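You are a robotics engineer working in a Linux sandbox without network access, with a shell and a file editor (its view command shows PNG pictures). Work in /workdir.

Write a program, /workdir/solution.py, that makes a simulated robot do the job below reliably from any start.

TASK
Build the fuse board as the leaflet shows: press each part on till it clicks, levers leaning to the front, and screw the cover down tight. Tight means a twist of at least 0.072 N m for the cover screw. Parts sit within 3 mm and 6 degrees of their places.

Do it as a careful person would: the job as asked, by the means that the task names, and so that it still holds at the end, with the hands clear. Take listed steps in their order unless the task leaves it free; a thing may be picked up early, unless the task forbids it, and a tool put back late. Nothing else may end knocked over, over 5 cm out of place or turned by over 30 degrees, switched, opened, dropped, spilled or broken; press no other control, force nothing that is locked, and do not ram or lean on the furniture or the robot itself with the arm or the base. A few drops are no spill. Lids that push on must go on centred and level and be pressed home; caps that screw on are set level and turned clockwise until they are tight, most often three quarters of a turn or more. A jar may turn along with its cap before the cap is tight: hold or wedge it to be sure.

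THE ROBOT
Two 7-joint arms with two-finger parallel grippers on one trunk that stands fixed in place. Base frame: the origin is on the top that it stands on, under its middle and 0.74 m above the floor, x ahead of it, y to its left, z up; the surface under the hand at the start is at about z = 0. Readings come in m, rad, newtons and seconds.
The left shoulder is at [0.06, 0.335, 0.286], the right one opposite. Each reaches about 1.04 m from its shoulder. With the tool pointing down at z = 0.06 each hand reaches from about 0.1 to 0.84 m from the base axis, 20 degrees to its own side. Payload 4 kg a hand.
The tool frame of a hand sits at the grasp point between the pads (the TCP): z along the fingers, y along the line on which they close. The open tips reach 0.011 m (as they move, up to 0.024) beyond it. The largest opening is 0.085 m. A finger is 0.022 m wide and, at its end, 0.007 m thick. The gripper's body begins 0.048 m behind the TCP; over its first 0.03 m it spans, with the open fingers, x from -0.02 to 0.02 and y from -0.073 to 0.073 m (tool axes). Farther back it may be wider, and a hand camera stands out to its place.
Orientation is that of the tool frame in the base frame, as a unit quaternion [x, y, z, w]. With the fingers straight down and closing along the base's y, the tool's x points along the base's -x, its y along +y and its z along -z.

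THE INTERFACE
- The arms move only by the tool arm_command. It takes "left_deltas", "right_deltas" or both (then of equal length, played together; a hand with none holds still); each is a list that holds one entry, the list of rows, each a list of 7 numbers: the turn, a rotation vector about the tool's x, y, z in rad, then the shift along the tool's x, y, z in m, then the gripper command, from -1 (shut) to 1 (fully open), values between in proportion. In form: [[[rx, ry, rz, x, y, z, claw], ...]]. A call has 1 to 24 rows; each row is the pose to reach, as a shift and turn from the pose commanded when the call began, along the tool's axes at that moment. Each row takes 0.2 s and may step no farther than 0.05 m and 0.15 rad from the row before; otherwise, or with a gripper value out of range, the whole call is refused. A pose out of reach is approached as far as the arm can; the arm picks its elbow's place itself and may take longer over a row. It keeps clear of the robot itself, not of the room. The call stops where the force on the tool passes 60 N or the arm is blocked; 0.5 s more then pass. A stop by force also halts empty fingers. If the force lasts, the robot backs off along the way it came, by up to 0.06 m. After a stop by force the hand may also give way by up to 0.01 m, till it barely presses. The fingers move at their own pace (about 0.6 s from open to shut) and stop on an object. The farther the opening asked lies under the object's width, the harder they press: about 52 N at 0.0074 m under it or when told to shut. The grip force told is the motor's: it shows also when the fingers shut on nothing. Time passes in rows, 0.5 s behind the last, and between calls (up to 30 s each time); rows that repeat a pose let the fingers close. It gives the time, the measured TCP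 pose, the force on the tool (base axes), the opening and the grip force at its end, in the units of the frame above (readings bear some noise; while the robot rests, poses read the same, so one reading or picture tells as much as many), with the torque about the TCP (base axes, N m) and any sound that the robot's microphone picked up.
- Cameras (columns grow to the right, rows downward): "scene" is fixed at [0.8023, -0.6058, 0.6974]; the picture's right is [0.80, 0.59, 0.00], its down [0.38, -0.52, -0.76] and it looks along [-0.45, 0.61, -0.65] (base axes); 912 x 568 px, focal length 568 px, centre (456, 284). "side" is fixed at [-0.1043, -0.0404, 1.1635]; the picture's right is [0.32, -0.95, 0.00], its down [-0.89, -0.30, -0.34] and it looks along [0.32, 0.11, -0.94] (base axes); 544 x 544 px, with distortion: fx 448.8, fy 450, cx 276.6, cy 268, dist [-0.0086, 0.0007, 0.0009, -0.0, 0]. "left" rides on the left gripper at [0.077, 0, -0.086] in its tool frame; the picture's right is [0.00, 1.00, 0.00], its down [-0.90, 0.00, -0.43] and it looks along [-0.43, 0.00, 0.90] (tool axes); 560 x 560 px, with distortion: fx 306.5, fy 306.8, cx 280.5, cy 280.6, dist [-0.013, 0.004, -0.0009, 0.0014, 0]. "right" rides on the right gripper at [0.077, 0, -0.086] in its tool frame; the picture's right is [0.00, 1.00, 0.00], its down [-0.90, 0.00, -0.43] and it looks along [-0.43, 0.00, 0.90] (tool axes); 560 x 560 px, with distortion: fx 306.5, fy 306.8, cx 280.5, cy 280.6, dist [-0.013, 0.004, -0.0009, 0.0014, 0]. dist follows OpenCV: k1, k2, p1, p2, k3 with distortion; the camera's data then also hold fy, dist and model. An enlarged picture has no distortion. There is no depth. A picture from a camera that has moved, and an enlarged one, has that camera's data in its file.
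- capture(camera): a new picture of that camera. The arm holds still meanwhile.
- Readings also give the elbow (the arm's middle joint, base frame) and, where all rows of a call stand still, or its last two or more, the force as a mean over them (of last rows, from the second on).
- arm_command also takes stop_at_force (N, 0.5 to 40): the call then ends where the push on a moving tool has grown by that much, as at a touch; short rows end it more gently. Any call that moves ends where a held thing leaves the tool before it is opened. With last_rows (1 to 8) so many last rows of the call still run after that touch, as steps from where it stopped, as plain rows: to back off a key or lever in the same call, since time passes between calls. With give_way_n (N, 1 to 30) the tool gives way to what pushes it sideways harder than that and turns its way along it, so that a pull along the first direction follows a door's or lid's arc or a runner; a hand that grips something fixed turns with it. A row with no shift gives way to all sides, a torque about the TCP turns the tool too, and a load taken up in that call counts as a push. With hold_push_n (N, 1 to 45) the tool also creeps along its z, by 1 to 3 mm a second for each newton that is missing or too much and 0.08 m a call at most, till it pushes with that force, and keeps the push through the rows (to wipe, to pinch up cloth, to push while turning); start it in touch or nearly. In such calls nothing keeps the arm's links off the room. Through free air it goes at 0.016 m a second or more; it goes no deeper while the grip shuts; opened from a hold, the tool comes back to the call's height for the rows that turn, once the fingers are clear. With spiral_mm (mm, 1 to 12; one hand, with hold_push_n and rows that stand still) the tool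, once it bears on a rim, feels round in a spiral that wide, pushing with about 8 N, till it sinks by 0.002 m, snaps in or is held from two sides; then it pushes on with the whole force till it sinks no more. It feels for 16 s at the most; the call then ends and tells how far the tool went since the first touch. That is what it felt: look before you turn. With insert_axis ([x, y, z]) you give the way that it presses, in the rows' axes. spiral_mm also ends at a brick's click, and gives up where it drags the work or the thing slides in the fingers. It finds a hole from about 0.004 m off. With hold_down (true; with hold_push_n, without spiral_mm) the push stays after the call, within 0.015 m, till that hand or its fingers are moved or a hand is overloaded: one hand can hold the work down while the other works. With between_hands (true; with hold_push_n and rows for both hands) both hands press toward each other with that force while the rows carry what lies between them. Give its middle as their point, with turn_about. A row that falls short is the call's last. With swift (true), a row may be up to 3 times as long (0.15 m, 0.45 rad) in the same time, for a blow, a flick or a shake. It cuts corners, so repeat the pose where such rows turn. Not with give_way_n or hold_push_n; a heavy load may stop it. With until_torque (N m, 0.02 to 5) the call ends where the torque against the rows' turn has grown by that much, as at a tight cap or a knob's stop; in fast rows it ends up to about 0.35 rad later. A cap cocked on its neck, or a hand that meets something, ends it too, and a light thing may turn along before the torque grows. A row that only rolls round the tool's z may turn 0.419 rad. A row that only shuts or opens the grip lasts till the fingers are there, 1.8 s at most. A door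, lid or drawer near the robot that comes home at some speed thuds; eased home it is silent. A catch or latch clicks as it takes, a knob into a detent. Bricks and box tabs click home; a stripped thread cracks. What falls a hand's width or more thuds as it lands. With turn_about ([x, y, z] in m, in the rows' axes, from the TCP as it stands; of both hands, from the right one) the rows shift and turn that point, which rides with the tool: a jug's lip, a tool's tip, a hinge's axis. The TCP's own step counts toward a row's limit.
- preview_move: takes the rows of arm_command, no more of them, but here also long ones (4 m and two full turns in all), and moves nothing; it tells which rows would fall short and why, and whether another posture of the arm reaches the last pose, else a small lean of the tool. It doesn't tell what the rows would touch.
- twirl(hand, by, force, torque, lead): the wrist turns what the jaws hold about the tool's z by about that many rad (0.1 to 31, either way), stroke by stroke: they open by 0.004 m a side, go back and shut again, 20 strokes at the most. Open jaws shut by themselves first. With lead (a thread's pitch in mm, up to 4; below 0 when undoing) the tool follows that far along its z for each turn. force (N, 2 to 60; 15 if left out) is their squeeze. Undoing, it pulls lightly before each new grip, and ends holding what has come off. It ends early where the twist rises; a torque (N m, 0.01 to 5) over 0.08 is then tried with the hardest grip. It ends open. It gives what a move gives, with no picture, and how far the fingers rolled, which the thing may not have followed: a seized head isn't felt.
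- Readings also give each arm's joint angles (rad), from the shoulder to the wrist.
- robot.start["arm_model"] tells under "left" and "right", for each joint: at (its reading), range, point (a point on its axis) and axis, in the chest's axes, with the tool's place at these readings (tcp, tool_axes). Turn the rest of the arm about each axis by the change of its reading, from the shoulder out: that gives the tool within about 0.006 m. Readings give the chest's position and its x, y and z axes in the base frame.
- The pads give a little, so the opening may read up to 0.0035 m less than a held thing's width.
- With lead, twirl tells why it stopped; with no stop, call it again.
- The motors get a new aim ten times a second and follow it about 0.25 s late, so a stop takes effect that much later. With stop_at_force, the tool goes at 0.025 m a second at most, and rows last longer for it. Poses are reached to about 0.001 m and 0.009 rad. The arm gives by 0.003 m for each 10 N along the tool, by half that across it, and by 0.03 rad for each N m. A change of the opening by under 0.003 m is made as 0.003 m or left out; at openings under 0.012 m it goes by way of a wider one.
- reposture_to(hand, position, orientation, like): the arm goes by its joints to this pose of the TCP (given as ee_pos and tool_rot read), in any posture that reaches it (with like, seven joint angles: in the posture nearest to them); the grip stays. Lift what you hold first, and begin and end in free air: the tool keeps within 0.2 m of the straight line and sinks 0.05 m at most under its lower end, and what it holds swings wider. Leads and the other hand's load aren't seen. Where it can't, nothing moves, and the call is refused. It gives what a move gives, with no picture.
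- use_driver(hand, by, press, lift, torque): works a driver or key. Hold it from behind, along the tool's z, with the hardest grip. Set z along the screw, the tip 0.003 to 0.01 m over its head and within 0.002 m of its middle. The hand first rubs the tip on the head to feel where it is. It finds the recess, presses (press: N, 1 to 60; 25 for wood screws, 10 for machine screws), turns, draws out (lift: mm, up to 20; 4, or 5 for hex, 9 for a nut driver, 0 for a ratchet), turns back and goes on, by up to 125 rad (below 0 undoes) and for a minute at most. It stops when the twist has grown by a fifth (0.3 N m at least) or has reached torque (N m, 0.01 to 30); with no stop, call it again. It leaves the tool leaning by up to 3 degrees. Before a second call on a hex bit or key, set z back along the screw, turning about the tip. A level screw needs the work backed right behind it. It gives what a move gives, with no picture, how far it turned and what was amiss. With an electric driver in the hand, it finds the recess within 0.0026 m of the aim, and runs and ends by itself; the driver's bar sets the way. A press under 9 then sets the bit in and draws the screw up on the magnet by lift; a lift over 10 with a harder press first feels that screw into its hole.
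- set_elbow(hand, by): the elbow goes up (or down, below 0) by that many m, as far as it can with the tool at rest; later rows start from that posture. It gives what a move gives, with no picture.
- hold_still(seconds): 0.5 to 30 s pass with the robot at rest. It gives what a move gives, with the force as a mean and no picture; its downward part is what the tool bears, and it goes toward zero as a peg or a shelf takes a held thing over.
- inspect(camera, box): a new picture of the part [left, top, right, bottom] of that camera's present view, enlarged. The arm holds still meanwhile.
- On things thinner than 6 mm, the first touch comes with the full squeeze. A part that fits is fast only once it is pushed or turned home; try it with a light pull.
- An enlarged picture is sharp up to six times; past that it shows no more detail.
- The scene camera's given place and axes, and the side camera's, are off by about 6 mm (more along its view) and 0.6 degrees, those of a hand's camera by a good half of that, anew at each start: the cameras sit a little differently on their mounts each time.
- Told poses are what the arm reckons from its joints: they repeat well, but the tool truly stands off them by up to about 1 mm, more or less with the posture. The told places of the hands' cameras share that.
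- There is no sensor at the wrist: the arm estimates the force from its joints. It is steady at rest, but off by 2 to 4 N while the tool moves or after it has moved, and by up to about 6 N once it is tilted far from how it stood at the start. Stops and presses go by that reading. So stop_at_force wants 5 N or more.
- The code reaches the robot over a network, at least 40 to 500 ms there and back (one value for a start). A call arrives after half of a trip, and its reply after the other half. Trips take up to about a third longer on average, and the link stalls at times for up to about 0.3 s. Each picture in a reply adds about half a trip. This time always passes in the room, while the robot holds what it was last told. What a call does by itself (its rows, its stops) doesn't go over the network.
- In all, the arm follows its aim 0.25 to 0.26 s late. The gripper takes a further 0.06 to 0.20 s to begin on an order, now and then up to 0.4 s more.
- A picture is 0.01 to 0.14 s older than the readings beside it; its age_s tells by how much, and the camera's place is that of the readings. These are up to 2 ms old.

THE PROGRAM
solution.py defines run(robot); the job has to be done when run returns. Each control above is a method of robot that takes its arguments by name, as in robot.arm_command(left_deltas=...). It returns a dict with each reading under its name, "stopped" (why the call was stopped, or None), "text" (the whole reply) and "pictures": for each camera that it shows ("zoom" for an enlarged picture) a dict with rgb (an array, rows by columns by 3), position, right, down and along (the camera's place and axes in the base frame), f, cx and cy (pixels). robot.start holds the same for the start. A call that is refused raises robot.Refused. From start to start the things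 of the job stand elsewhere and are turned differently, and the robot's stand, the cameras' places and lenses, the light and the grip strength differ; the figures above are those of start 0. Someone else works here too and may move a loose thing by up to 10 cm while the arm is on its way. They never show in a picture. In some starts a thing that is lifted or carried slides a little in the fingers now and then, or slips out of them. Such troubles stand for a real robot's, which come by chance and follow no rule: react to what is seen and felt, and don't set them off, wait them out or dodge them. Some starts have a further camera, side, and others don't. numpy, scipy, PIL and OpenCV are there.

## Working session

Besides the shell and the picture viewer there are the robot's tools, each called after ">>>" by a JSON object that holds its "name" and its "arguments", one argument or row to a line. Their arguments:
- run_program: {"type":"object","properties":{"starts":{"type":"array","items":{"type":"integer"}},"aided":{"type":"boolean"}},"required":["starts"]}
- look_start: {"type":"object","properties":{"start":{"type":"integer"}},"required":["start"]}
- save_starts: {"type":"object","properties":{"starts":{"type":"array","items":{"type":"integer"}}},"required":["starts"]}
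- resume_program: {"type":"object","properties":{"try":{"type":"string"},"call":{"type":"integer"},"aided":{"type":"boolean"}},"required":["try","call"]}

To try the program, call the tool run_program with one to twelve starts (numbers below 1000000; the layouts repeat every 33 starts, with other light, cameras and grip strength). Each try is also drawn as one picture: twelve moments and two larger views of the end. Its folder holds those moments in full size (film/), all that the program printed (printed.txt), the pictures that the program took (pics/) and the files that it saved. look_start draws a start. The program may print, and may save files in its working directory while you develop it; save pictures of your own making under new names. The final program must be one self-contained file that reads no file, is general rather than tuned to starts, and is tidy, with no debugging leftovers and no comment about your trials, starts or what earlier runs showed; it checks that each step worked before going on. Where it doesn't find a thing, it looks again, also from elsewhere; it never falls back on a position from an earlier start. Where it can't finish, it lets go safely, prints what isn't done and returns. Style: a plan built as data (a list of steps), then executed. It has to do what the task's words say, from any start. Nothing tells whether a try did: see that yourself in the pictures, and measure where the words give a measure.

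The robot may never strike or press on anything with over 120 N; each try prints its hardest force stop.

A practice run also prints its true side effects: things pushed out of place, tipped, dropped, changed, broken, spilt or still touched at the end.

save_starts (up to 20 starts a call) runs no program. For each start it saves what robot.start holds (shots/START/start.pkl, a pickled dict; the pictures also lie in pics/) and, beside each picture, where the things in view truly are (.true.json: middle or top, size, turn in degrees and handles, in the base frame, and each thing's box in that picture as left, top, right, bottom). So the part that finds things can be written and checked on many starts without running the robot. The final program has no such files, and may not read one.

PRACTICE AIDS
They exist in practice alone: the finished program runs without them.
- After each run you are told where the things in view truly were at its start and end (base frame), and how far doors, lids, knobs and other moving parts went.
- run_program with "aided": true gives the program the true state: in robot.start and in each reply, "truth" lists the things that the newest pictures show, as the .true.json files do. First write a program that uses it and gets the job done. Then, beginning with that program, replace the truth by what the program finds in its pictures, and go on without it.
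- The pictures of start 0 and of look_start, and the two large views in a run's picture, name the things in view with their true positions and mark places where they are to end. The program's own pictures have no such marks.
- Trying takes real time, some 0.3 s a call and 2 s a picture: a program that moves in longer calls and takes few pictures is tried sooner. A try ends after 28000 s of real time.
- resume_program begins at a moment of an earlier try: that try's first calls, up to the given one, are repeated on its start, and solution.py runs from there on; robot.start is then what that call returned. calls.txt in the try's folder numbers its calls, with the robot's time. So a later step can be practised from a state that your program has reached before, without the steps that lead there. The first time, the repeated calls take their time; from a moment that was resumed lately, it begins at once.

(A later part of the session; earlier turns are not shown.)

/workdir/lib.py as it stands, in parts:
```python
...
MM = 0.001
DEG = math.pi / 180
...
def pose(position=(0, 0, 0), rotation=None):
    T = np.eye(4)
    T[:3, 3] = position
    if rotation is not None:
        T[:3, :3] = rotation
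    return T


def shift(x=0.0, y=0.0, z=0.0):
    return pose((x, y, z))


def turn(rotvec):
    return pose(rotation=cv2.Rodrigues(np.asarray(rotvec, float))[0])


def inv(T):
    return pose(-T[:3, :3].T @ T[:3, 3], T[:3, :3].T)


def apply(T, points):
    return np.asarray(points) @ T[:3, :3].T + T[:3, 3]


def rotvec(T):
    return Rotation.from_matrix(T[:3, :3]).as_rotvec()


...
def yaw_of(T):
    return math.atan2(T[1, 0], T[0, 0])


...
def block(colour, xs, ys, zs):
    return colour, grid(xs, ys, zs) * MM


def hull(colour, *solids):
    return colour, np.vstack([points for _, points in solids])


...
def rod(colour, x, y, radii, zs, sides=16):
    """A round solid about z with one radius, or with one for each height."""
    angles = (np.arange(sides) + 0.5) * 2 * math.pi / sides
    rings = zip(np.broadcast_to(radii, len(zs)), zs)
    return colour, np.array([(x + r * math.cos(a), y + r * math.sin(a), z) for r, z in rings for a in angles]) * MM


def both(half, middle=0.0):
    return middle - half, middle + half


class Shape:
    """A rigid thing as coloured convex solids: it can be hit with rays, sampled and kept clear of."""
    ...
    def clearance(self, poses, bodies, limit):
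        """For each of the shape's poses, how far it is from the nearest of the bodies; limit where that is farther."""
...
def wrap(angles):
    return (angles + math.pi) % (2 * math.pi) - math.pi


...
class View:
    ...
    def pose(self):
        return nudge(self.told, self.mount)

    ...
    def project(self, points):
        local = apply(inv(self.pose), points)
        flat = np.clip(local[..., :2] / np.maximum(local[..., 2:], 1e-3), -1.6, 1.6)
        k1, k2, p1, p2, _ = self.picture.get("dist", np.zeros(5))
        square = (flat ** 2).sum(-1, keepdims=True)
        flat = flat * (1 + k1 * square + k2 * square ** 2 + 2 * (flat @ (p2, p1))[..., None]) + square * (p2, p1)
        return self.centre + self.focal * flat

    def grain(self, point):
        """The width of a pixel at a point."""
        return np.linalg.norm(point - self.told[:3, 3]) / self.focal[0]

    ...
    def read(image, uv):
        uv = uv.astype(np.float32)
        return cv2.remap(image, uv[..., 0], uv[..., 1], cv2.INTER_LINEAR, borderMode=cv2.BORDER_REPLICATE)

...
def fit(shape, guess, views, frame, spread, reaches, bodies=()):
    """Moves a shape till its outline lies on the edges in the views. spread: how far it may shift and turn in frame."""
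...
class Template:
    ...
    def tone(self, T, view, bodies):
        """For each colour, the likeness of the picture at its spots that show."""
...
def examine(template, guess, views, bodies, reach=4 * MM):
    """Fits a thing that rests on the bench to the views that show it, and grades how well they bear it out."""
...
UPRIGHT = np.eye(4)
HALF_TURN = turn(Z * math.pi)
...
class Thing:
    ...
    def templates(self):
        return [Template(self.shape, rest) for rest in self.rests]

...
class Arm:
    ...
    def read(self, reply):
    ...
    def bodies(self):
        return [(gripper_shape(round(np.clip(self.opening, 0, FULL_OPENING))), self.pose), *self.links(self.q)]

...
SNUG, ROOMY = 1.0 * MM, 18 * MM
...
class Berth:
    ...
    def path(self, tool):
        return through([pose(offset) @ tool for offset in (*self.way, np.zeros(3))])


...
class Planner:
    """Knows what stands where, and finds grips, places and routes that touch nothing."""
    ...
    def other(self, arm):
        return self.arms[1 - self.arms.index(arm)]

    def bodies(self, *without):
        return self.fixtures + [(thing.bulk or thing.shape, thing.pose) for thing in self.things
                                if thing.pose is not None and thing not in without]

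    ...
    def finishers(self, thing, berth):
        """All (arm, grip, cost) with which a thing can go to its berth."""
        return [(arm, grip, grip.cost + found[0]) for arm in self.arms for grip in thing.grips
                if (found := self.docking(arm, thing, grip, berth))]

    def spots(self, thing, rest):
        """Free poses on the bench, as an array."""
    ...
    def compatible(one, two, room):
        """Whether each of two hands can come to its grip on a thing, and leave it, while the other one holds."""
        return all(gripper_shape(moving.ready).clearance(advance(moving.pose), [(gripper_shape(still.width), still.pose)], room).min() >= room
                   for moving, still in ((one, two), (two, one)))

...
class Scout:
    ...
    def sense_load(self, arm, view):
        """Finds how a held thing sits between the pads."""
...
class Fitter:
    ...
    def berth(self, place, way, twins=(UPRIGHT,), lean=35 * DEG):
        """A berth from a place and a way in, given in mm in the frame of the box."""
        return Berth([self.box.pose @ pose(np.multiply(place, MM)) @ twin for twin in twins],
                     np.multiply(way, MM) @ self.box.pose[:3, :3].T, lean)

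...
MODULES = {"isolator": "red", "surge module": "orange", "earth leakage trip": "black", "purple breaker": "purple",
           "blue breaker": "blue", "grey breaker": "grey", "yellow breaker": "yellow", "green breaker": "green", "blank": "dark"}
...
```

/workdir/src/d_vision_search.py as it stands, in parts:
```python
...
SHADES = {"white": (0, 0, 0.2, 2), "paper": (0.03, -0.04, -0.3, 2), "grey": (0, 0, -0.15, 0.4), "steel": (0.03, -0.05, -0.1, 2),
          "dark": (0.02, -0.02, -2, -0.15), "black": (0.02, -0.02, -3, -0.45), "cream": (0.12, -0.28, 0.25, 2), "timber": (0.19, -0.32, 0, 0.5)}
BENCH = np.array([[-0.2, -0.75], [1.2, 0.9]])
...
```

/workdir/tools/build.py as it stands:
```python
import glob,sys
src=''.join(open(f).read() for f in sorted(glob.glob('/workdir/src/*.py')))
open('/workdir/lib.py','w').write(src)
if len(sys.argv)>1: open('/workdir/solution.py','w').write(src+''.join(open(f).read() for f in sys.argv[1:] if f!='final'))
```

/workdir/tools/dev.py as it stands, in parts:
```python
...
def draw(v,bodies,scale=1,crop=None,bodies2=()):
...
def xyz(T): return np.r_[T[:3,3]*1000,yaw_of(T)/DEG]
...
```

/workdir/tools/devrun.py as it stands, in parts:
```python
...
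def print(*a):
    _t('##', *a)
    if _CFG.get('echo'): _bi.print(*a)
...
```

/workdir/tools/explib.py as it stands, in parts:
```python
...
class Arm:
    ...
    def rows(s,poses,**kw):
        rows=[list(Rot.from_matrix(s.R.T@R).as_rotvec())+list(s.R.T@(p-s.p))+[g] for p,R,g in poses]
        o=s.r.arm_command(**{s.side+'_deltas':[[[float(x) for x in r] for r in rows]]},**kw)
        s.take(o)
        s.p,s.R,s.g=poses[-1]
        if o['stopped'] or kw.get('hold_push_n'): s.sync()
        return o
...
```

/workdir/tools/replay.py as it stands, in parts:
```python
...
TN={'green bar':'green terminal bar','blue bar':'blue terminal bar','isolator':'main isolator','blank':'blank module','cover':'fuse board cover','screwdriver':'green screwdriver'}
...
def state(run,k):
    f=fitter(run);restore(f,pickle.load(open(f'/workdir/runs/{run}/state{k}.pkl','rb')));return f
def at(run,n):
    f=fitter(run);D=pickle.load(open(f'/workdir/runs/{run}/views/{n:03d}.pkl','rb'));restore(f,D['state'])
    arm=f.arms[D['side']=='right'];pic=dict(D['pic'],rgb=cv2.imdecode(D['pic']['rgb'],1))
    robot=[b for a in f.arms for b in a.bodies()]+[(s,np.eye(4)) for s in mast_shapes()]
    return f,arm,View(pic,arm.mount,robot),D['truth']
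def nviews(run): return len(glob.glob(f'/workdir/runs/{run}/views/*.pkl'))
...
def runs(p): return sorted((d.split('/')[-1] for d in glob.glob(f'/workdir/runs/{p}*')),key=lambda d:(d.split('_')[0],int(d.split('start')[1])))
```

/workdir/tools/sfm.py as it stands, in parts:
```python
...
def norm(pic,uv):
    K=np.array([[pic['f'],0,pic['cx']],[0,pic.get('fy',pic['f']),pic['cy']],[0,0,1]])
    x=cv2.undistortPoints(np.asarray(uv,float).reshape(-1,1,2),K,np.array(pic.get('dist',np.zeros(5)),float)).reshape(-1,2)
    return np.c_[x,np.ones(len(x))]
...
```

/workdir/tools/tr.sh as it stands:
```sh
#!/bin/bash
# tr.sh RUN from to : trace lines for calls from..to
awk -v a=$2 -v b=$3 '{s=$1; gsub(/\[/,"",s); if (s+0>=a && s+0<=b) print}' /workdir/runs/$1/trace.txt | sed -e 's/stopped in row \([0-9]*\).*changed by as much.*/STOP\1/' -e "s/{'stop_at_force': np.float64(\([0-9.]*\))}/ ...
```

View /workdir/tmp/o.png

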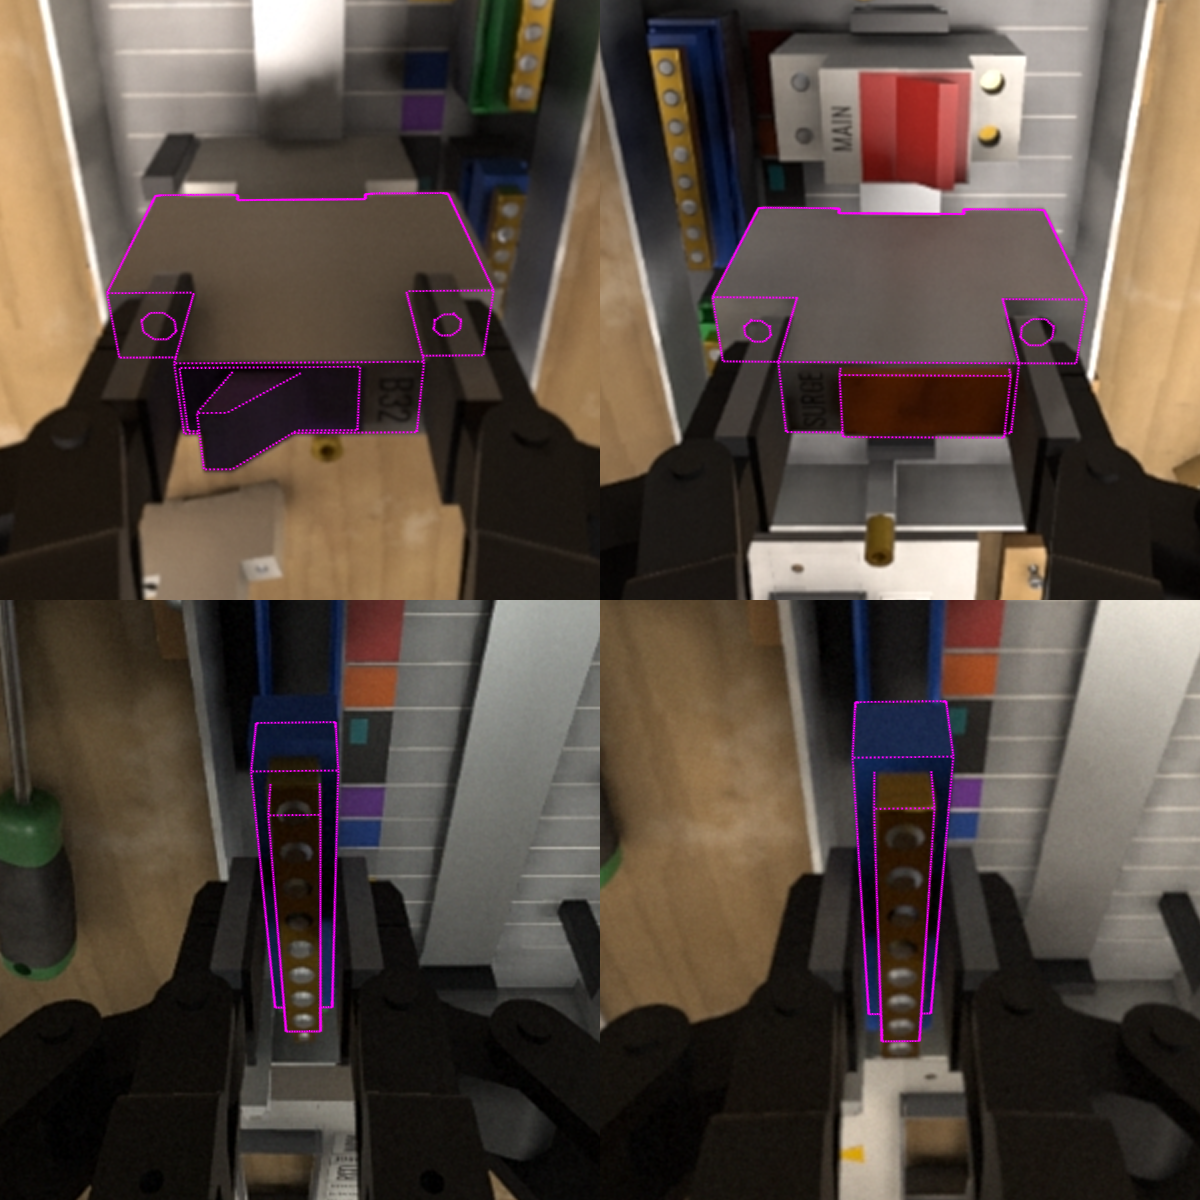

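```bash
cd /workdir; W=330 tools/tr.sh 022_start6 42 47 | grep -v "find\|look"; echo; tools/tr.sh 022_start1 103 108;  echo; grep -c . runs/022_start14/trace.txt; tools/tr.sh 022_start14 362 379; grep "find.*isolator" runs/022_start13/trace.txt | cut -c1-700; grep "find.*blue br" runs/022_start13/trace.txt | cut -c1-70 | head -5
```

```text
[42 121s] box 0.68 [-0.2 0.2 -0.1] [-0.3 0.4 -0.1]
[42 121s] box 0.62 [-1.2 -0.6 -0.9] [-0.5 0.4 -0. ]
[42 121s] box 0.65 [-0.1 -0.1 3.7] [-0.1 0.4 -0.1]
[42 121s] box 0.72 [1.6 -0.5 -1.6] [-0.4 -0.1 0. ]
[42 121s] box 0.74 [0.1 0.6 -0.1] [-0. 0.1 0. ]
[42 121s] box 0.72 [-0.5 -1.3 -2.3] [-0.4 0.6 -0.1]
[42 121s] box 0.82 [1.2 1.4 -0.6] [0. 0. 0.]
[42 121s] box 0.82 [0.7 0.5 -0.6] [-0.1 0. 0. ]
[42 121s] box 0.81 [0.2 1.1 -0.9] [-0.1 0. 0. ]
[42 121s] box 0.73 [-0.6 0.2 -2.5] [-0.2 0.2 0. ]
[42 121s] box 0.74 [-2.1 2.3 -2.2] [0.1 -0.2 0. ]
[42 121s] box 0.73 [-0.2 1.9 -2.3] [-0.4 -0.2 -0. ]
[42 121s] box 0.68 [0.1 0.9 0.9] [-0.1 0.2 0. ]
[42 121s] box 0.62 [-0.8 -0.3 -1.4] [-0.3 0.1 -0.1]
[42 121s] box 0.66 [1.1 -0.3 2. ] [-0.1 -0. -0. ]
[42 121s] box 0.72 [1.4 -0.8 -1.7] [-0.3 -0.1 0. ]
[42 121s] box 0.74 [0.3 0.6 0.5] [0.1 0.2 0. ]
[42 121s] box 0.72 [-0.3 -1.6 -1.9] [-0.2 0.7 -0.1]
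[42 121s] box 0.82 [1.6 -0. 0. ] [-0. -0.1 0. ]
[42 121s] box 0.82 [0.5 -0.4 0. ] [-0.1 0.1 0. ]
[42 121s] box 0.81 [0.5 0.3 -0.3] [-0. -0. 0.]
[42 121s] box 0.73 [-1. -0. -0.4] [-0.3 -0.2 -0. ]
[42 121s] box 0.74 [-1.2 0.4 -0.1] [0.1 0.2 -0. ]
[42 121s] box 0.73 [-0.8 -0.1 -0.1] [0. -0.1 -0.1]
[42 121s] cal [314.9 85.6] [-1.3 -1. -2.7 3.8 2.1 -0.6] [-0.2 0.9 3.9 2. 5.1 0.1]
[42 121s] ## STEP 1 press on the green bar
[43 133s] r mv 15 [604. -417.7 512.8] F [2.2 3.8 -0.6] op 85.1 g 0.0 q [-0.8 0.3 -1. 1.1 0.4 1.3 -0.2]
[44 134s] r mv 2 [622.6 -448.5 536.4] F [2.4 1.1 -0.8] op 85.1 g 0.1
[45 138s] r reposture_to 0 [622.8 -448. 535.6] F [2.8 1.8 -0.8] op 85.1 g 0.0 q [-0.2 0.3 0. 1. 0. 1.3 0. ]
[46 143s] l mv 24 [62.6 -207.9 84.2] F [1.3 -0.6 1.4] op 45.1 g 0.0 q [1.3 0.8 -0.8 1.7 1.2 1. -1.9]
[46 143s] ## the left arm fell short
[47 144s] l mv 2 [62.4 -208.1 84.6] F [0.5 -0.4 1.4] op 45.1 g 0.0

[103 245s] l mv 5 saf7 [382.2 15.2 64. ] F [-1.4 1.3 2.2] op 16.0 g 59.5 STOP5
[104 248s] l mv 10 saf20.6 [382.4 15.7 63.4] F [-1.7 1.6 2.7] op 16.0 g 59.7 STOP10
[105 251s] l mv 15 saf32.099999999999994 [382.4 15.6 63.2] F [-0.3 1.6 2.4] op 16.0 g 59.7 STOP12
[106 254s] l mv 20 saf40 [382.4 15.6 63.2] F [-1.4 2.2 3.8] op 16.0 g 60.0 STOP15
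[107 255s] l mv 1 [382.4 15.6 63.3] F [-0.8 1.7 2. ] op 16.0 g 59.4
[108 256s] l mv 2 [382.5 15.5 63.1] F [0.6 0.8 -1.9] op 22.8 g 0.0

537
[362 566s] l mv 5 [472.2 -85.2 87.4] F [0. 0.4 -0.1] op 25.3 g 41.0
[363 566s] look left 94
[363 566s] in hand 0.0s green bar support 0.84 [0. -0.5 -0.5] [-0.1 -0.1 0.3]
[364 568s] l mv 2 [472.3 -84.6 86.7] F [0.4 0.5 -0.3] op 25.3 g 40.7
[365 568s] look left 95
[365 568s] in hand 0.0s green bar support 0.84 [-0.4 -0.4 -0.4] [-0.1 -0.1 0.3]
[366 569s] l mv 1 [471.8 -84.5 87. ] F [0.1 0.6 0.2] op 25.3 g 40.5
[367 572s] l mv 14 saf9 [471.6 -84.7 32.1] F [0.8 -0.8 2.1] op 25.3 g 40.5
[368 574s] l mv 7 saf5 [472. -85.1 26.8] F [0.5 -0.6 4.7] op 25.3 g 40.7
[369 575s] l mv 1 [471.2 -84.9 27. ] F [0.9 0.5 3.8] op 25.3 g 40.8
[370 577s] l mv 2 [470.8 -84.9 26.8] F [0.8 0.5 1.1] op 44.9 g 0.0
[371 578s] l mv 4 [471.7 -84.6 86.3] F [-1.2 -0.3 0.4] op 44.9 g 0.1
[372 578s] look left 96
[372 578s] find 0.1s green bar:0.82@[499. -85.2 8. ]
[373 580s] l mv 2 [471.6 -85.5 85.9] F [-0.8 0.5 0.4] op 44.9 g 0.1
[373 580s] approach 0.1s ('left', 25, 0.0, 0)
[374 580s] look left 97
[374 580s] find 0.1s green bar:0.80@[498.9 -85.2 8. ]
[375 581s] l mv 1 [470.4 -85. 87. ] F [-0.9 1.8 0.7] op 44.9 g 0.1
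[376 585s] l mv 16 saf9 [471.1 -85. 26.2] F [0.9 0.4 1.4] op 44.9 g 0.0
[377 586s] l mv 2 [471.2 -85. 26.6] F [0.9 0.3 1.3] op 25.3 g 41.0
[378 588s] l mv 5 [470.7 -85.5 87.1] F [-0.7 1.3 1. ] op 22.0 g 2.5
[379 588s] look left 98
[379 588s] in hand 0.8s green bar support 0.25 [10.2 -0.3 10. ] [-0.2 -1.5 -0. ]
[379 588s] ## STUCK there is no place to set the green bar down
[379 588s] ## cpu 63 wall 663 mem 299
[23 44s]   find 27.8s screw holder:0.73@[180.  469.5  13. ] isolator:0.69@[442.1  24.6  17.8] surge module:0.65@[ 309.9 -185.1   37.2] earth leakage trip:0.63@[ 331.8 -120.6   41. ] purple breaker:0.67@[268.6  38.5  41. ] blue breaker:NONE grey breaker:0.74@[ 81.  -80.1  41. ] yellow breaker:0.71@[ 104.5 -178.    41. ] green breaker:NONE blank:0.60@[271.1 -50.8  36. ] green bar:0.79@[ 390.  -299.1    8. ] blue bar:0.69@[506.5 -96.4   8. ] busbar:0.88@[  1.2 651.4   9.5] screwdriver:0.67@[430.3 219.1  11.5]
[23 44s]   find 27.8s screw holder:0.73@[180.  469.5  13. ] isolator:0
[44 124s]   find 0.1s blue breaker:NONE
[50 141s]   find 0.1s blue breaker:NONE
[55 154s]   find 0.1s blue breaker:NONE
[60 166s]   find 0.2s blue breaker:NONE
```

```bash
cd /workdir; sed -n '145,146p' runs/022_start2/calls.txt | cut -c1-300; grep -n "look" runs/022_start13/trace.txt | sed -n '12,16p' | tr '\n' ' '; cat > tmp/a4.py <<'E'
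import sys; sys.path.insert(0,'/workdir/tools')
from replay import *
ims=[]
for n in (0,5,13):
    f,arm,v,T=at('022_start13',n)
    P=np.array([.152,.02,.04]); ims.append(draw(v,[],2,(P,200)))
    for name,c,yaw in(('blue breaker',(.152,.02),-89),('green breaker',(.163,-.026),-87)):
        t=f.things[name]; g=shift(*c)@turn(Z*yaw*DEG)
        s=examine(t.templates[0],g,[v],[]); print(n,name,round(s.grade,2),s.shown,{str(k):x.mean().round(2) for k,x in t.templates[0].tone(s.pose,v,[]).items()})
        col=name.split()[0]; print(v.read(v.tints,v.project(apply(s.pose,t.templates[0].spots[col]))[None])[0].mean(0), v.read(v.tints,v.project(apply(s.pose,t.templates[0].spots['white']))[None])[0].mean(0))
cv2.imwrite('tmp/o.png',np.hstack(ims))
E
python tmp/a4.py; tools/tr.sh 022_start14 44 62 | grep -v "look\|find"
```

```text
145 327.2 s arm_command
146 328.2 s arm_command
58:[39 110s]   look right 11 60:[41 113s]   look right 12 84:[44 124s]   look right 13 91:[50 141s]   look left 14 98:[55 154s]   look right 15 0 blue breaker 0.27 1.0 {'blue': np.float32(0.17), 'steel': np.float32(0.98), 'white': np.float32(0.64)}
[0.02 0.01 0.07] [ 0.05 -0.09  0.35]
0 green breaker 0.28 1.0 {'green': np.float32(0.25), 'steel': np.float32(0.92), 'white': np.float32(0.25)}
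[-0.18 -0.3  -0.25] [-0.   -0.18 -0.17]
5 blue breaker 0.67 1.0 {'blue': np.float32(0.93), 'steel': np.float32(0.83), 'white': np.float32(0.97)}
[-0.32  0.51 -0.06] [-0.    0.    0.54]
5 green breaker 0.78 1.0 {'green': np.float32(0.95), 'steel': np.float32(0.88), 'white': np.float32(0.97)}
[-0.67 -0.55 -0.17] [ 0.   -0.02  0.54]
13 blue breaker 0.0 0.125 {'steel': np.float32(0.82), 'white': np.float32(0.98)}
[ 0.11 -0.21 -0.03] [ 0.05 -0.11  0.16]
13 green breaker 0.0 0.1875 {'steel': np.float32(0.83), 'white': np.float32(0.98)}
[-0.02 -0.01  0.71] [-0.02 -0.01  0.75]
[45 120s] l mv 1 [489.9 -87.6 86.3] F [-0.3 2. 0.6] op 45.1 g 0.0
[46 124s] l mv 15 saf9 [490.1 -86.8 26.5] F [-0.6 -0.3 1. ] op 45.1 g 0.1
[47 125s] l mv 2 [490. -87.3 26.7] F [-0.7 0.2 2.3] op 25.3 g 41.4
[48 127s] l mv 5 [489.4 -86.9 86.5] F [1.8 1.1 0.5] op 25.3 g 41.7
[49 127s] in hand 0.0s green bar support 0.76 [0.5 -0.2 1.2] [-0.2 0. -0.1]
[50 130s] l mv 11 [475.4 -85.1 85.8] F [-0.1 -0.1 0.8] op 25.3 g 41.5 q [0.9 0.9 0.2 1.3 -0.2 1. -0.9]
[51 131s] l mv 3 [472.3 -84.5 85.5] F [0.4 0.6 1.1] op 24.9 g 41.2
[52 131s] in hand 0.0s green bar support 0.82 [-0.8 -0.7 0.1] [-0.2 -0.4 -0.1]
[53 132s] l mv 1 [472.6 -84.9 86.4] F [0.1 -0.1 0.5] op 24.9 g 40.6
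[54 136s] l mv 14 saf9 [470.5 -83.6 32.2] F [1.9 0.7 0.8] op 24.9 g 41.1
[55 139s] l mv 8 saf5 [471.6 -84.5 26.7] F [1.2 0.2 1.7] op 24.9 g 39.7 STOP8
[56 140s] l mv 2 [471.6 -84.5 26.6] F [1. 0.1 1.2] op 44.9 g 0.1
[57 142s] l mv 4 [470.6 -84.3 87.1] F [0. -0.2 1.7] op 44.9 g 0.0
[59 143s] l mv 2 [472.6 -84.8 85.9] F [-1.2 0.4 1.7] op 44.9 g 0.0
[59 143s] approach 0.2s ('left', 25, 0.0, 0)
[61 144s] l mv 1 [471.4 -85.1 86.7] F [-1.4 0.1 1.9] op 44.9 g 0.0
[62 148s] l mv 16 saf9 [472.5 -84.1 26.1] F [0.9 1.4 0.9] op 44.9 g 0.1
```

View /workdir/tmp/o.png

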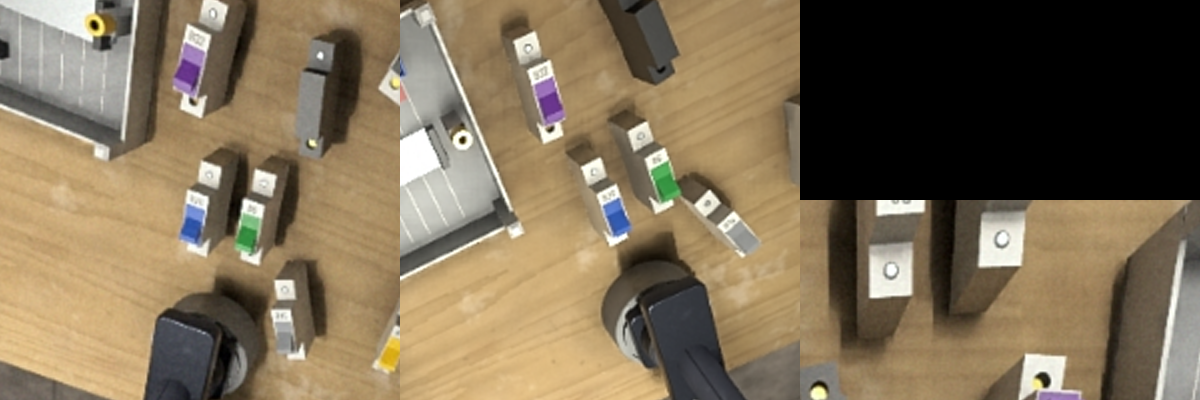

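```bash
cd /workdir; grep "find.*leaflet" runs/022_start*/trace.txt | cut -c6-170 | sed 's/  */ /g'; cat > tmp/a4.py <<'E'
import sys; sys.path.insert(0,'/workdir/tools')
from replay import *
f,arm,v,T=at('022_start13',13)
print([(t.name,None if t.pose is None else xyz(t.pose).round()) for t in f.planner.things[:3]])
t=f.things['blue breaker']; g=shift(.152,.02)@turn(Z*-89*DEG)
print([round(t.shape.clearance(g[None],[b],SNUG)[0]*1000) for b in f.planner.bodies(t)])
f,arm,v,T=at('022_start14',15); t=arm.load; f.scout.sense_load(arm,v)
b=f.berth((-58,66,30.5),[(0,0,60),(0,0,10)],[UPRIGHT,HALF_TURN]); fin=f.planner.finishers(t,b)
print(arm.side,len(fin),[(a.side,round(c,1),Planner.compatible(arm.grip,g,4*SNUG)) for a,g,c in sorted(fin,key=lambda x:x[2])][:40])
E
python tmp/a4.py
```

```text
022_start0/trace.txt:[21 36s] find 4.2s leaflet:0.83@[617.8 286.7 132.5] cover:0.74@[386.3 504.7 25. ]
022_start1/trace.txt:[21 36s] find 3.8s leaflet:0.71@[633.1 87.2 132.5] cover:0.54@[368.4 390.7 25. ]
022_start10/trace.txt:[21 35s] find 3.4s leaflet:0.70@[587.5 118.7 132.5] cover:0.56@[361.4 488.3 25. ]
022_start13/trace.txt:[23 44s] find 3.6s leaflet:0.39@[-75.5 32.7 132.5] cover:0.68@[320.9 586.8 25. ]
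022_start14/trace.txt:[21 35s] find 4.2s leaflet:0.79@[610.9 183.6 132.5] cover:0.76@[454.5 534. 25. ]
022_start2/trace.txt:[30 43s] find 3.5s leaflet:0.50@[ 627.1 -134.6 132.5] cover:0.65@[409.8 333.5 25. ]
022_start4/trace.txt:[21 36s] find 4.0s leaflet:0.71@[610.3 132.7 132.5] cover:0.72@[395.6 519.8 25. ]
022_start6/trace.txt:[23 48s] find 3.9s leaflet:0.65@[626.9 35.8 132.5] cover:0.71@[381.4 410.1 25. ]
[('box', array([265., 235.,   0., -90.])), ('screw holder', array([180., 471.,   0., -92.])), ('leaflet', array([-76., -44.,   0.,  -0.]))]
[1, 1, 1, 1, 1, 1, -26, 1, 1, 1, 1, 1, 1, 1, 1, 1, 1, 1, 1]
left 0 []
```

```bash
cd /workdir; cat > tmp/x1.py <<'E'
def experiment(f, robot):
    a = f.arms[1]; np.set_printoptions(precision=2)
    def raw(rows, **k):
        P = a.pose.copy(); R = P[:3, :3]
        a.read(robot.arm_command(right_deltas=[[[0, 0, 0, *(R.T @ np.array(r) * MM), -1] for r in rows]], **k))
        print(rows[-1], k, '->', (a.pose[:3, 3] - P[:3, 3]) / MM - rows[-1], 'rot', rotvec(a.pose @ inv(P)) * 1000)
    for d in ([0, 0, 0], [.3, 0, 0], [.3, 0, 0], [.3, 0, 0], [-.3, 0, 0], [-.3, 0, 0], [-1, 0, 0], [0, .5, 0], [0, .5, 0], [0, .5, 0], [0, -.5, 0], [0, -.5, 0], [0, -1, 0], [0, 0, 0]): raw([d])
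    for k in range(4): raw([[0, 0, -4], [0, 0, -8]], stop_at_force=9)
    raw([[0, .5, 0]]); raw([[0, 0, -4], [0, 0, -8]], stop_at_force=9)
    raw([[0, -.5, 0]]); raw([[0, 0, -4], [0, 0, -8]], stop_at_force=9)
    for k in range(2): raw([[0, 0, 10], [0, 0, 20]])
    raw([[0, 0, -10], [0, 0, -20]]); raw([[0, 0, 0]] * 8)
E
echo "dict(exp=1)" > tmp/cfg.txt; python tools/build.py tools/devrun.py tmp/x1.py
```

```text
(no output)
```

```bash
cd /workdir; echo "dict(exp=1,resume=('021_start0',3))" > tmp/cfg.txt; cat runs/021_start0/calls.txt | sed -n '108,111p'
```

```text
108 264.8 s arm_command
109 265.0 s capture
110 266.5 s arm_command
111 270.7 s arm_command
```

>>> {"name": "resume_program", "arguments": {
  "try": "021_start0",
  "call": 110,
  "aided": true
}}

```text
start 0: the program ran to its end; ended at 296 s after 26 calls; force stops 0; side effects: cu main is still touched; picture: runs/023_start0/film.png
truly, at the start (base frame, m): fuse board cover middle [0.384, 0.505, 0.025], turned 88.0 degrees; blank module middle [0.442, -0.008, 0.036], turned -65.0 degrees; green breaker middle [0.142, -0.018, 0.041], turned -115.0 degrees; yellow breaker middle [0.206, -0.271, 0.041], turned -95.0 degrees; grey breaker middle [0.24, -0.212, 0.041], turned -66.0 degrees; blue breaker middle [0.255, -0.07, 0.041], turned -110.0 degrees; purple breaker middle [0.279, -0.138, 0.041], turned -84.0 degrees; earth leakage trip middle [0.479, -0.109, 0.018], turned -103.0 degrees; surge module middle [0.431, -0.243, 0.037], turned -104.0 degrees; main isolator middle [0.451, -0.336, 0.018], turned -152.0 degrees; busbar middle [0.157, 0.599, 0.01], turned -113.0 degrees; green terminal bar middle [0.267, -0.368, 0.008], turned -2.0 degrees; blue terminal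 bar middle [0.016, -0.146, 0.008], turned -44.0 degrees; cover screw middle [0.225, 0.442, 0.016], turned -90.0 degrees; cover screw middle [0.225, 0.398, 0.016], turned -90.0 degrees; green screwdriver middle [0.478, 0.198, 0.015], turned -91.0 degrees
truly, at the end (base frame, m): fuse board cover middle [0.384, 0.505, 0.025], turned 88.0 degrees; blank module middle [0.442, -0.008, 0.036], turned -65.0 degrees; green breaker middle [0.142, -0.018, 0.041], turned -115.0 degrees; yellow breaker middle [0.206, -0.271, 0.041], turned -95.0 degrees; grey breaker middle [0.24, -0.212, 0.041], turned -66.0 degrees; blue breaker middle [0.255, -0.07, 0.041], turned -110.0 degrees; purple breaker middle [0.279, -0.138, 0.041], turned -84.0 degrees; earth leakage trip middle [0.479, -0.109, 0.018], turned -103.0 degrees; surge module middle [0.431, -0.243, 0.037], turned -104.0 degrees; main isolator middle [0.305, 0.106, 0.113], turned -90.0 degrees; busbar middle [0.157, 0.599, 0.01], turned -113.0 degrees; green terminal bar middle [0.381, 0.243, 0.043], turned 90.0 degrees; blue terminal bar middle [0.381, 0.127, 0.043], turned 90.0 degrees; cover screw middle [0.225, 0.442, 0.016], turned -90.0 degrees; cover screw middle [0.225, 0.398, 0.016], turned -90.0 degrees; green screwdriver middle [0.478, 0.198, 0.015], turned -91.0 degrees
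```

```bash
cd /workdir; grep "##" runs/023_start0/trace.txt | cut -d'#' -f3 | sed -e 's/  */ /g' -e "s/{'stop_at_force': 9}/S/"
```

```text
 [0, 0, 0] {} -> [ 0.2 -0.2 0. ] rot [ 0. -2.74 -0.72]
 [0.3, 0, 0] {} -> [-0.4 0. 0. ] rot [-0. 2.74 0.72]
 [0.3, 0, 0] {} -> [-0.2 0. 0. ] rot [0. 0. 0.]
 [0.3, 0, 0] {} -> [-0.3 0. 0. ] rot [0. 0. 0.]
 [-0.3, 0, 0] {} -> [0.3 0. 0. ] rot [0. 0. 0.]
 [-0.3, 0, 0] {} -> [0.3 0. 0. ] rot [ 0. -2.74 -0.72]
 [-1, 0, 0] {} -> [-0.6 0.5 -0.8] rot [-0. 2.74 0.72]
 [0, 0.5, 0] {} -> [ 0.2 -0.5 0.2] rot [ 0. -2.74 -0.72]
 [0, 0.5, 0] {} -> [0.6 0. 0.7] rot [0. 0. 0.]
 [0, 0.5, 0] {} -> [ 0. -0.6 -0.1] rot [-0. 2.74 0.72]
 [0, -0.5, 0] {} -> [0. 0.5 0. ] rot [ 0. -2.74 -0.72]
 [0, -0.5, 0] {} -> [0. 0.5 0. ] rot [0. 0. 0.]
 [0, -1, 0] {} -> [-0.3 -0.5 -0.5] rot [-0. 2.74 0.72]
 [0, 0, 0] {} -> [0. 0. 0.4] rot [ 0. -2.74 -0.72]
 [0, 0, -8] S -> [ 0.1 0.1 -0. ] rot [-0. 2.74 0.72]
 [0, 0, -8] S -> [ 0.2 0.1 -0.5] rot [ 0. -2.74 -0.72]
 [0, 0, -8] S -> [-0.1 -0.2 0.4] rot [-0.01 0.72 -2.74]
 [0, 0, -8] S -> [-0.1 0.7 -0.4] rot [0. 0. 0.]
 [0, 0.5, 0] {} -> [ 0.1 -0.3 0.5] rot [ 0.01 -0.72 2.74]
 [0, 0, -8] S -> [ 0.4 -0.5 -0.2] rot [-0.37 0.35 -1.37]
 [0, -0.5, 0] {} -> [-0.1 0.5 0.1] rot [ 0.37 -0.35 1.37]
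 [0, 0, -8] S -> [-0.7 -0.2 -0.6] rot [1.37 1.37 0.35]
 [0, 0, 20] {} -> [-0.3 0.1 1.2] rot [-1.37 -1.37 -0.35]
 [0, 0, 20] {} -> [ 0.9 0.2 -0.7] rot [-0.35 -0.37 1.37]
 [0, 0, -20] {} -> [ 0. -0.7 0.1] rot [ 0.35 0.37 -1.37]
 [0, 0, 0] {} -> [0. 0.1 0.1] rot [1.37 1.37 0.35]
```

```bash
cd /workdir; cat > tmp/a5.py <<'E'
import sys; sys.path.insert(0,'/workdir/tools')
from replay import *
S=Shape([hull('green', block("", both(44), both(8), (1.2, 16)), block("", both(42.8), both(6.8), (0, 1))),block("brass", both(41), both(4.6), (5, 24))]+[rod('steel',x,0,3.2,(20,24.5),8) for x in np.arange(-35,36,10)])
ims=[]
for run,n,name in (('022_start0',18,'green bar'),('022_start0',13,'green bar'),('022_start0',16,'green bar')):
    f,arm,v,T=at(run,n); t=f.things[name]
    r=fit(t.shape,t.pose,[v],t.pose,np.array([2,2,2,20,20,20])*MM,(4*MM,2*MM,MM)); print(r.support)
    a=draw(v,[(S,r.pose)],4,(t.middle,330)); ims.append(a[:,130:530] if n!=13 else a[:,80:580])
cv2.imwrite('tmp/o.png',np.hstack(ims))
E
python tmp/a5.py
```

```text
0.8253934358594036
0.8589612002765337
0.6007216055554139
```

View /workdir/tmp/o.png

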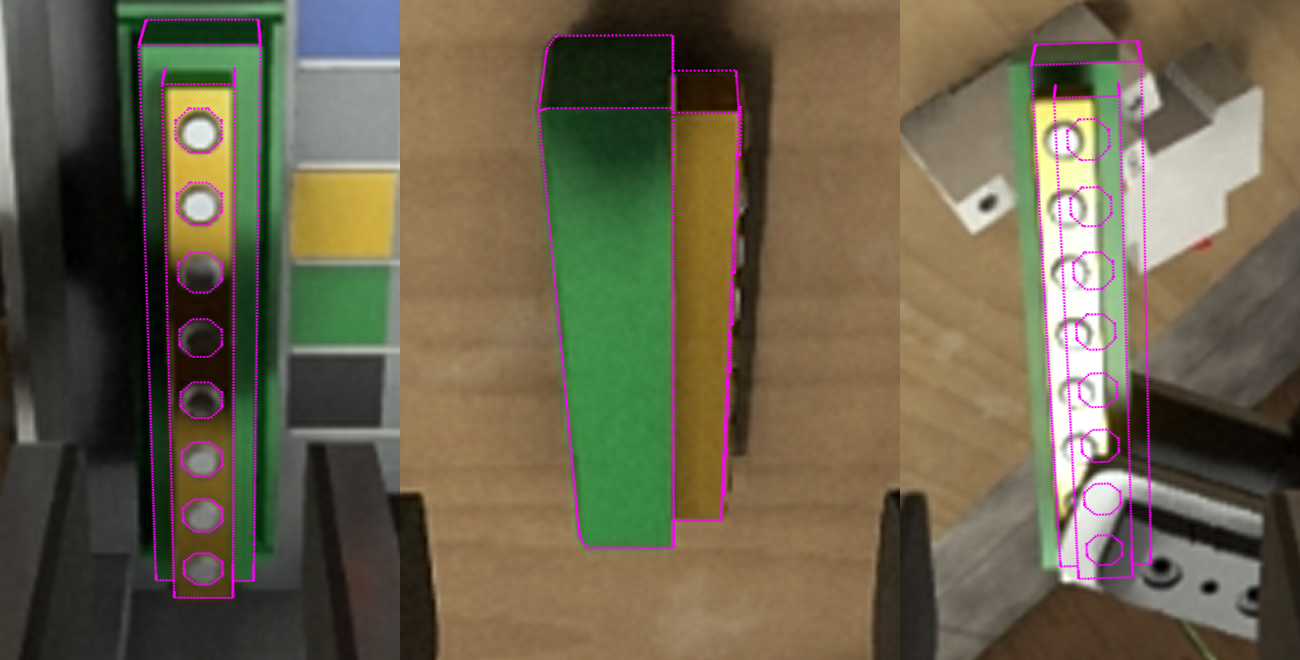

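```bash
cd /workdir; sed -i 's/"black": (0.02, -0.02, -3, -0.45)/"black": (0.02, -0.02, -3, -0.05)/' src/d_vision_search.py; cat > tmp/a6.py <<'E'
import sys; sys.path.insert(0,'/workdir/tools')
from replay import *
from collections import defaultdict
R=defaultdict(list)
for run in runs('022'):
    k=state(run,1) if os.path.exists(f'/workdir/runs/{run}/state1.pkl') else None
    if k is None: continue
    M=[a.mount.copy() for a in k.arms]; P={t.name:(t.pose,t.seen.template) for t in k.planner.things if t.seen}
    for n in range(min(nviews(run),45)):
        f,arm,v,T=at(run,n)
        for a,m in zip(f.arms,M): a.mount[:]=m
        for name in MODULES:
            t=f.things[name]
            if not t.loose or arm.load is t or f.planner.other(arm).load is t: continue
            g,tm=P[name]; tr=T.get(TN.get(name,name))
            if tr is None or np.linalg.norm(apply(g,t.shape.middle)-tr['centre'])>.008: continue
            up=g[2,2]>.9
            if up and abs(wrap(yaw_of(g)-tr['yaw']*DEG))>1: print('FLIPPED in survey',run,name,n); g=g@HALF_TURN; P[name]=(g,tm)
            tf=tm if up else t.templates[3-[x is tm for x in t.templates].index(True)]
            B=[(f.things[o].shape,p) for o,(p,_) in P.items() if o!=name]
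            a=examine(tm,g,[v],B,3*MM)
            if a.shown<.7: continue
            b=examine(tf,a.pose@HALF_TURN,[v],B,3*MM)
            sp=np.array([1,1,0,0,0,20])*MM
            sa,sb=(fit(t.shape,p,[v],pose(t.middle if t.pose is not None else apply(g,t.shape.middle)),sp,(1.5*MM,),B).support for p in (a.pose,a.pose@HALF_TURN))
            R[name,up,v.grain(apply(g,t.shape.middle))<1.1*MM].append((a.grade-b.grade,sa-sb,a.grade))
for k in sorted(R):
    x=np.array(R[k]); print(k[0][:8],'up' if k[1] else 'ly','near' if k[2] else 'far ',len(x),'dGrade',np.percentile(x[:,0],[0,10,50]),'dSup',np.percentile(x[:,1],[0,10,50]),'grade',np.percentile(x[:,2],[0,10,50]))
E
python tmp/a6.py
```

```text
blank up far  37 dGrade [-0.05  0.16  0.42] dSup [-0.01 -0.01  0.01] grade [0.17 0.55 0.76]
blank up near 17 dGrade [-0.02 -0.01  0.4 ] dSup [-0.01 -0.    0.01] grade [0.19 0.46 0.73]
blue bre up far  48 dGrade [0.09 0.13 0.19] dSup [-0.    0.03  0.05] grade [0.45 0.52 0.68]
blue bre up near 10 dGrade [0.1  0.19 0.25] dSup [0.02 0.04 0.11] grade [0.63 0.7  0.74]
earth le ly far  36 dGrade [-0.    0.08  0.28] dSup [-0.    0.01  0.03] grade [0.46 0.59 0.73]
earth le ly near 12 dGrade [0.02 0.1  0.19] dSup [0.03 0.04 0.11] grade [0.48 0.51 0.67]
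green br up far  42 dGrade [0.06 0.13 0.18] dSup [0.02 0.03 0.05] grade [0.35 0.55 0.7 ]
green br up near 3 dGrade [0.26 0.27 0.29] dSup [0.08 0.08 0.08] grade [0.66 0.67 0.71]
grey bre up far  38 dGrade [-0.02  0.04  0.1 ] dSup [0.   0.03 0.07] grade [0.27 0.56 0.71]
grey bre up near 5 dGrade [0.31 0.32 0.43] dSup [0.04 0.06 0.1 ] grade [0.64 0.68 0.75]
isolator ly far  43 dGrade [0.11 0.26 0.39] dSup [-0.02  0.02  0.04] grade [0.38 0.52 0.71]
isolator ly near 3 dGrade [0.31 0.33 0.43] dSup [0.11 0.12 0.16] grade [0.72 0.73 0.73]
purple b up far  37 dGrade [0.04 0.13 0.19] dSup [0.02 0.03 0.06] grade [0.29 0.6  0.68]
purple b up near 6 dGrade [0.23 0.23 0.37] dSup [0.04 0.05 0.1 ] grade [0.65 0.66 0.73]
surge mo up far  37 dGrade [-0.01  0.11  0.31] dSup [0.01 0.02 0.04] grade [0.19 0.56 0.7 ]
surge mo up near 10 dGrade [0.2  0.21 0.34] dSup [0.04 0.05 0.06] grade [0.49 0.55 0.71]
yellow b up far  33 dGrade [-0.11  0.09  0.16] dSup [-0.03  0.01  0.04] grade [0.22 0.57 0.65]
yellow b up near 12 dGrade [0.22 0.25 0.38] dSup [0.04 0.05 0.09] grade [0.62 0.66 0.7 ]
```

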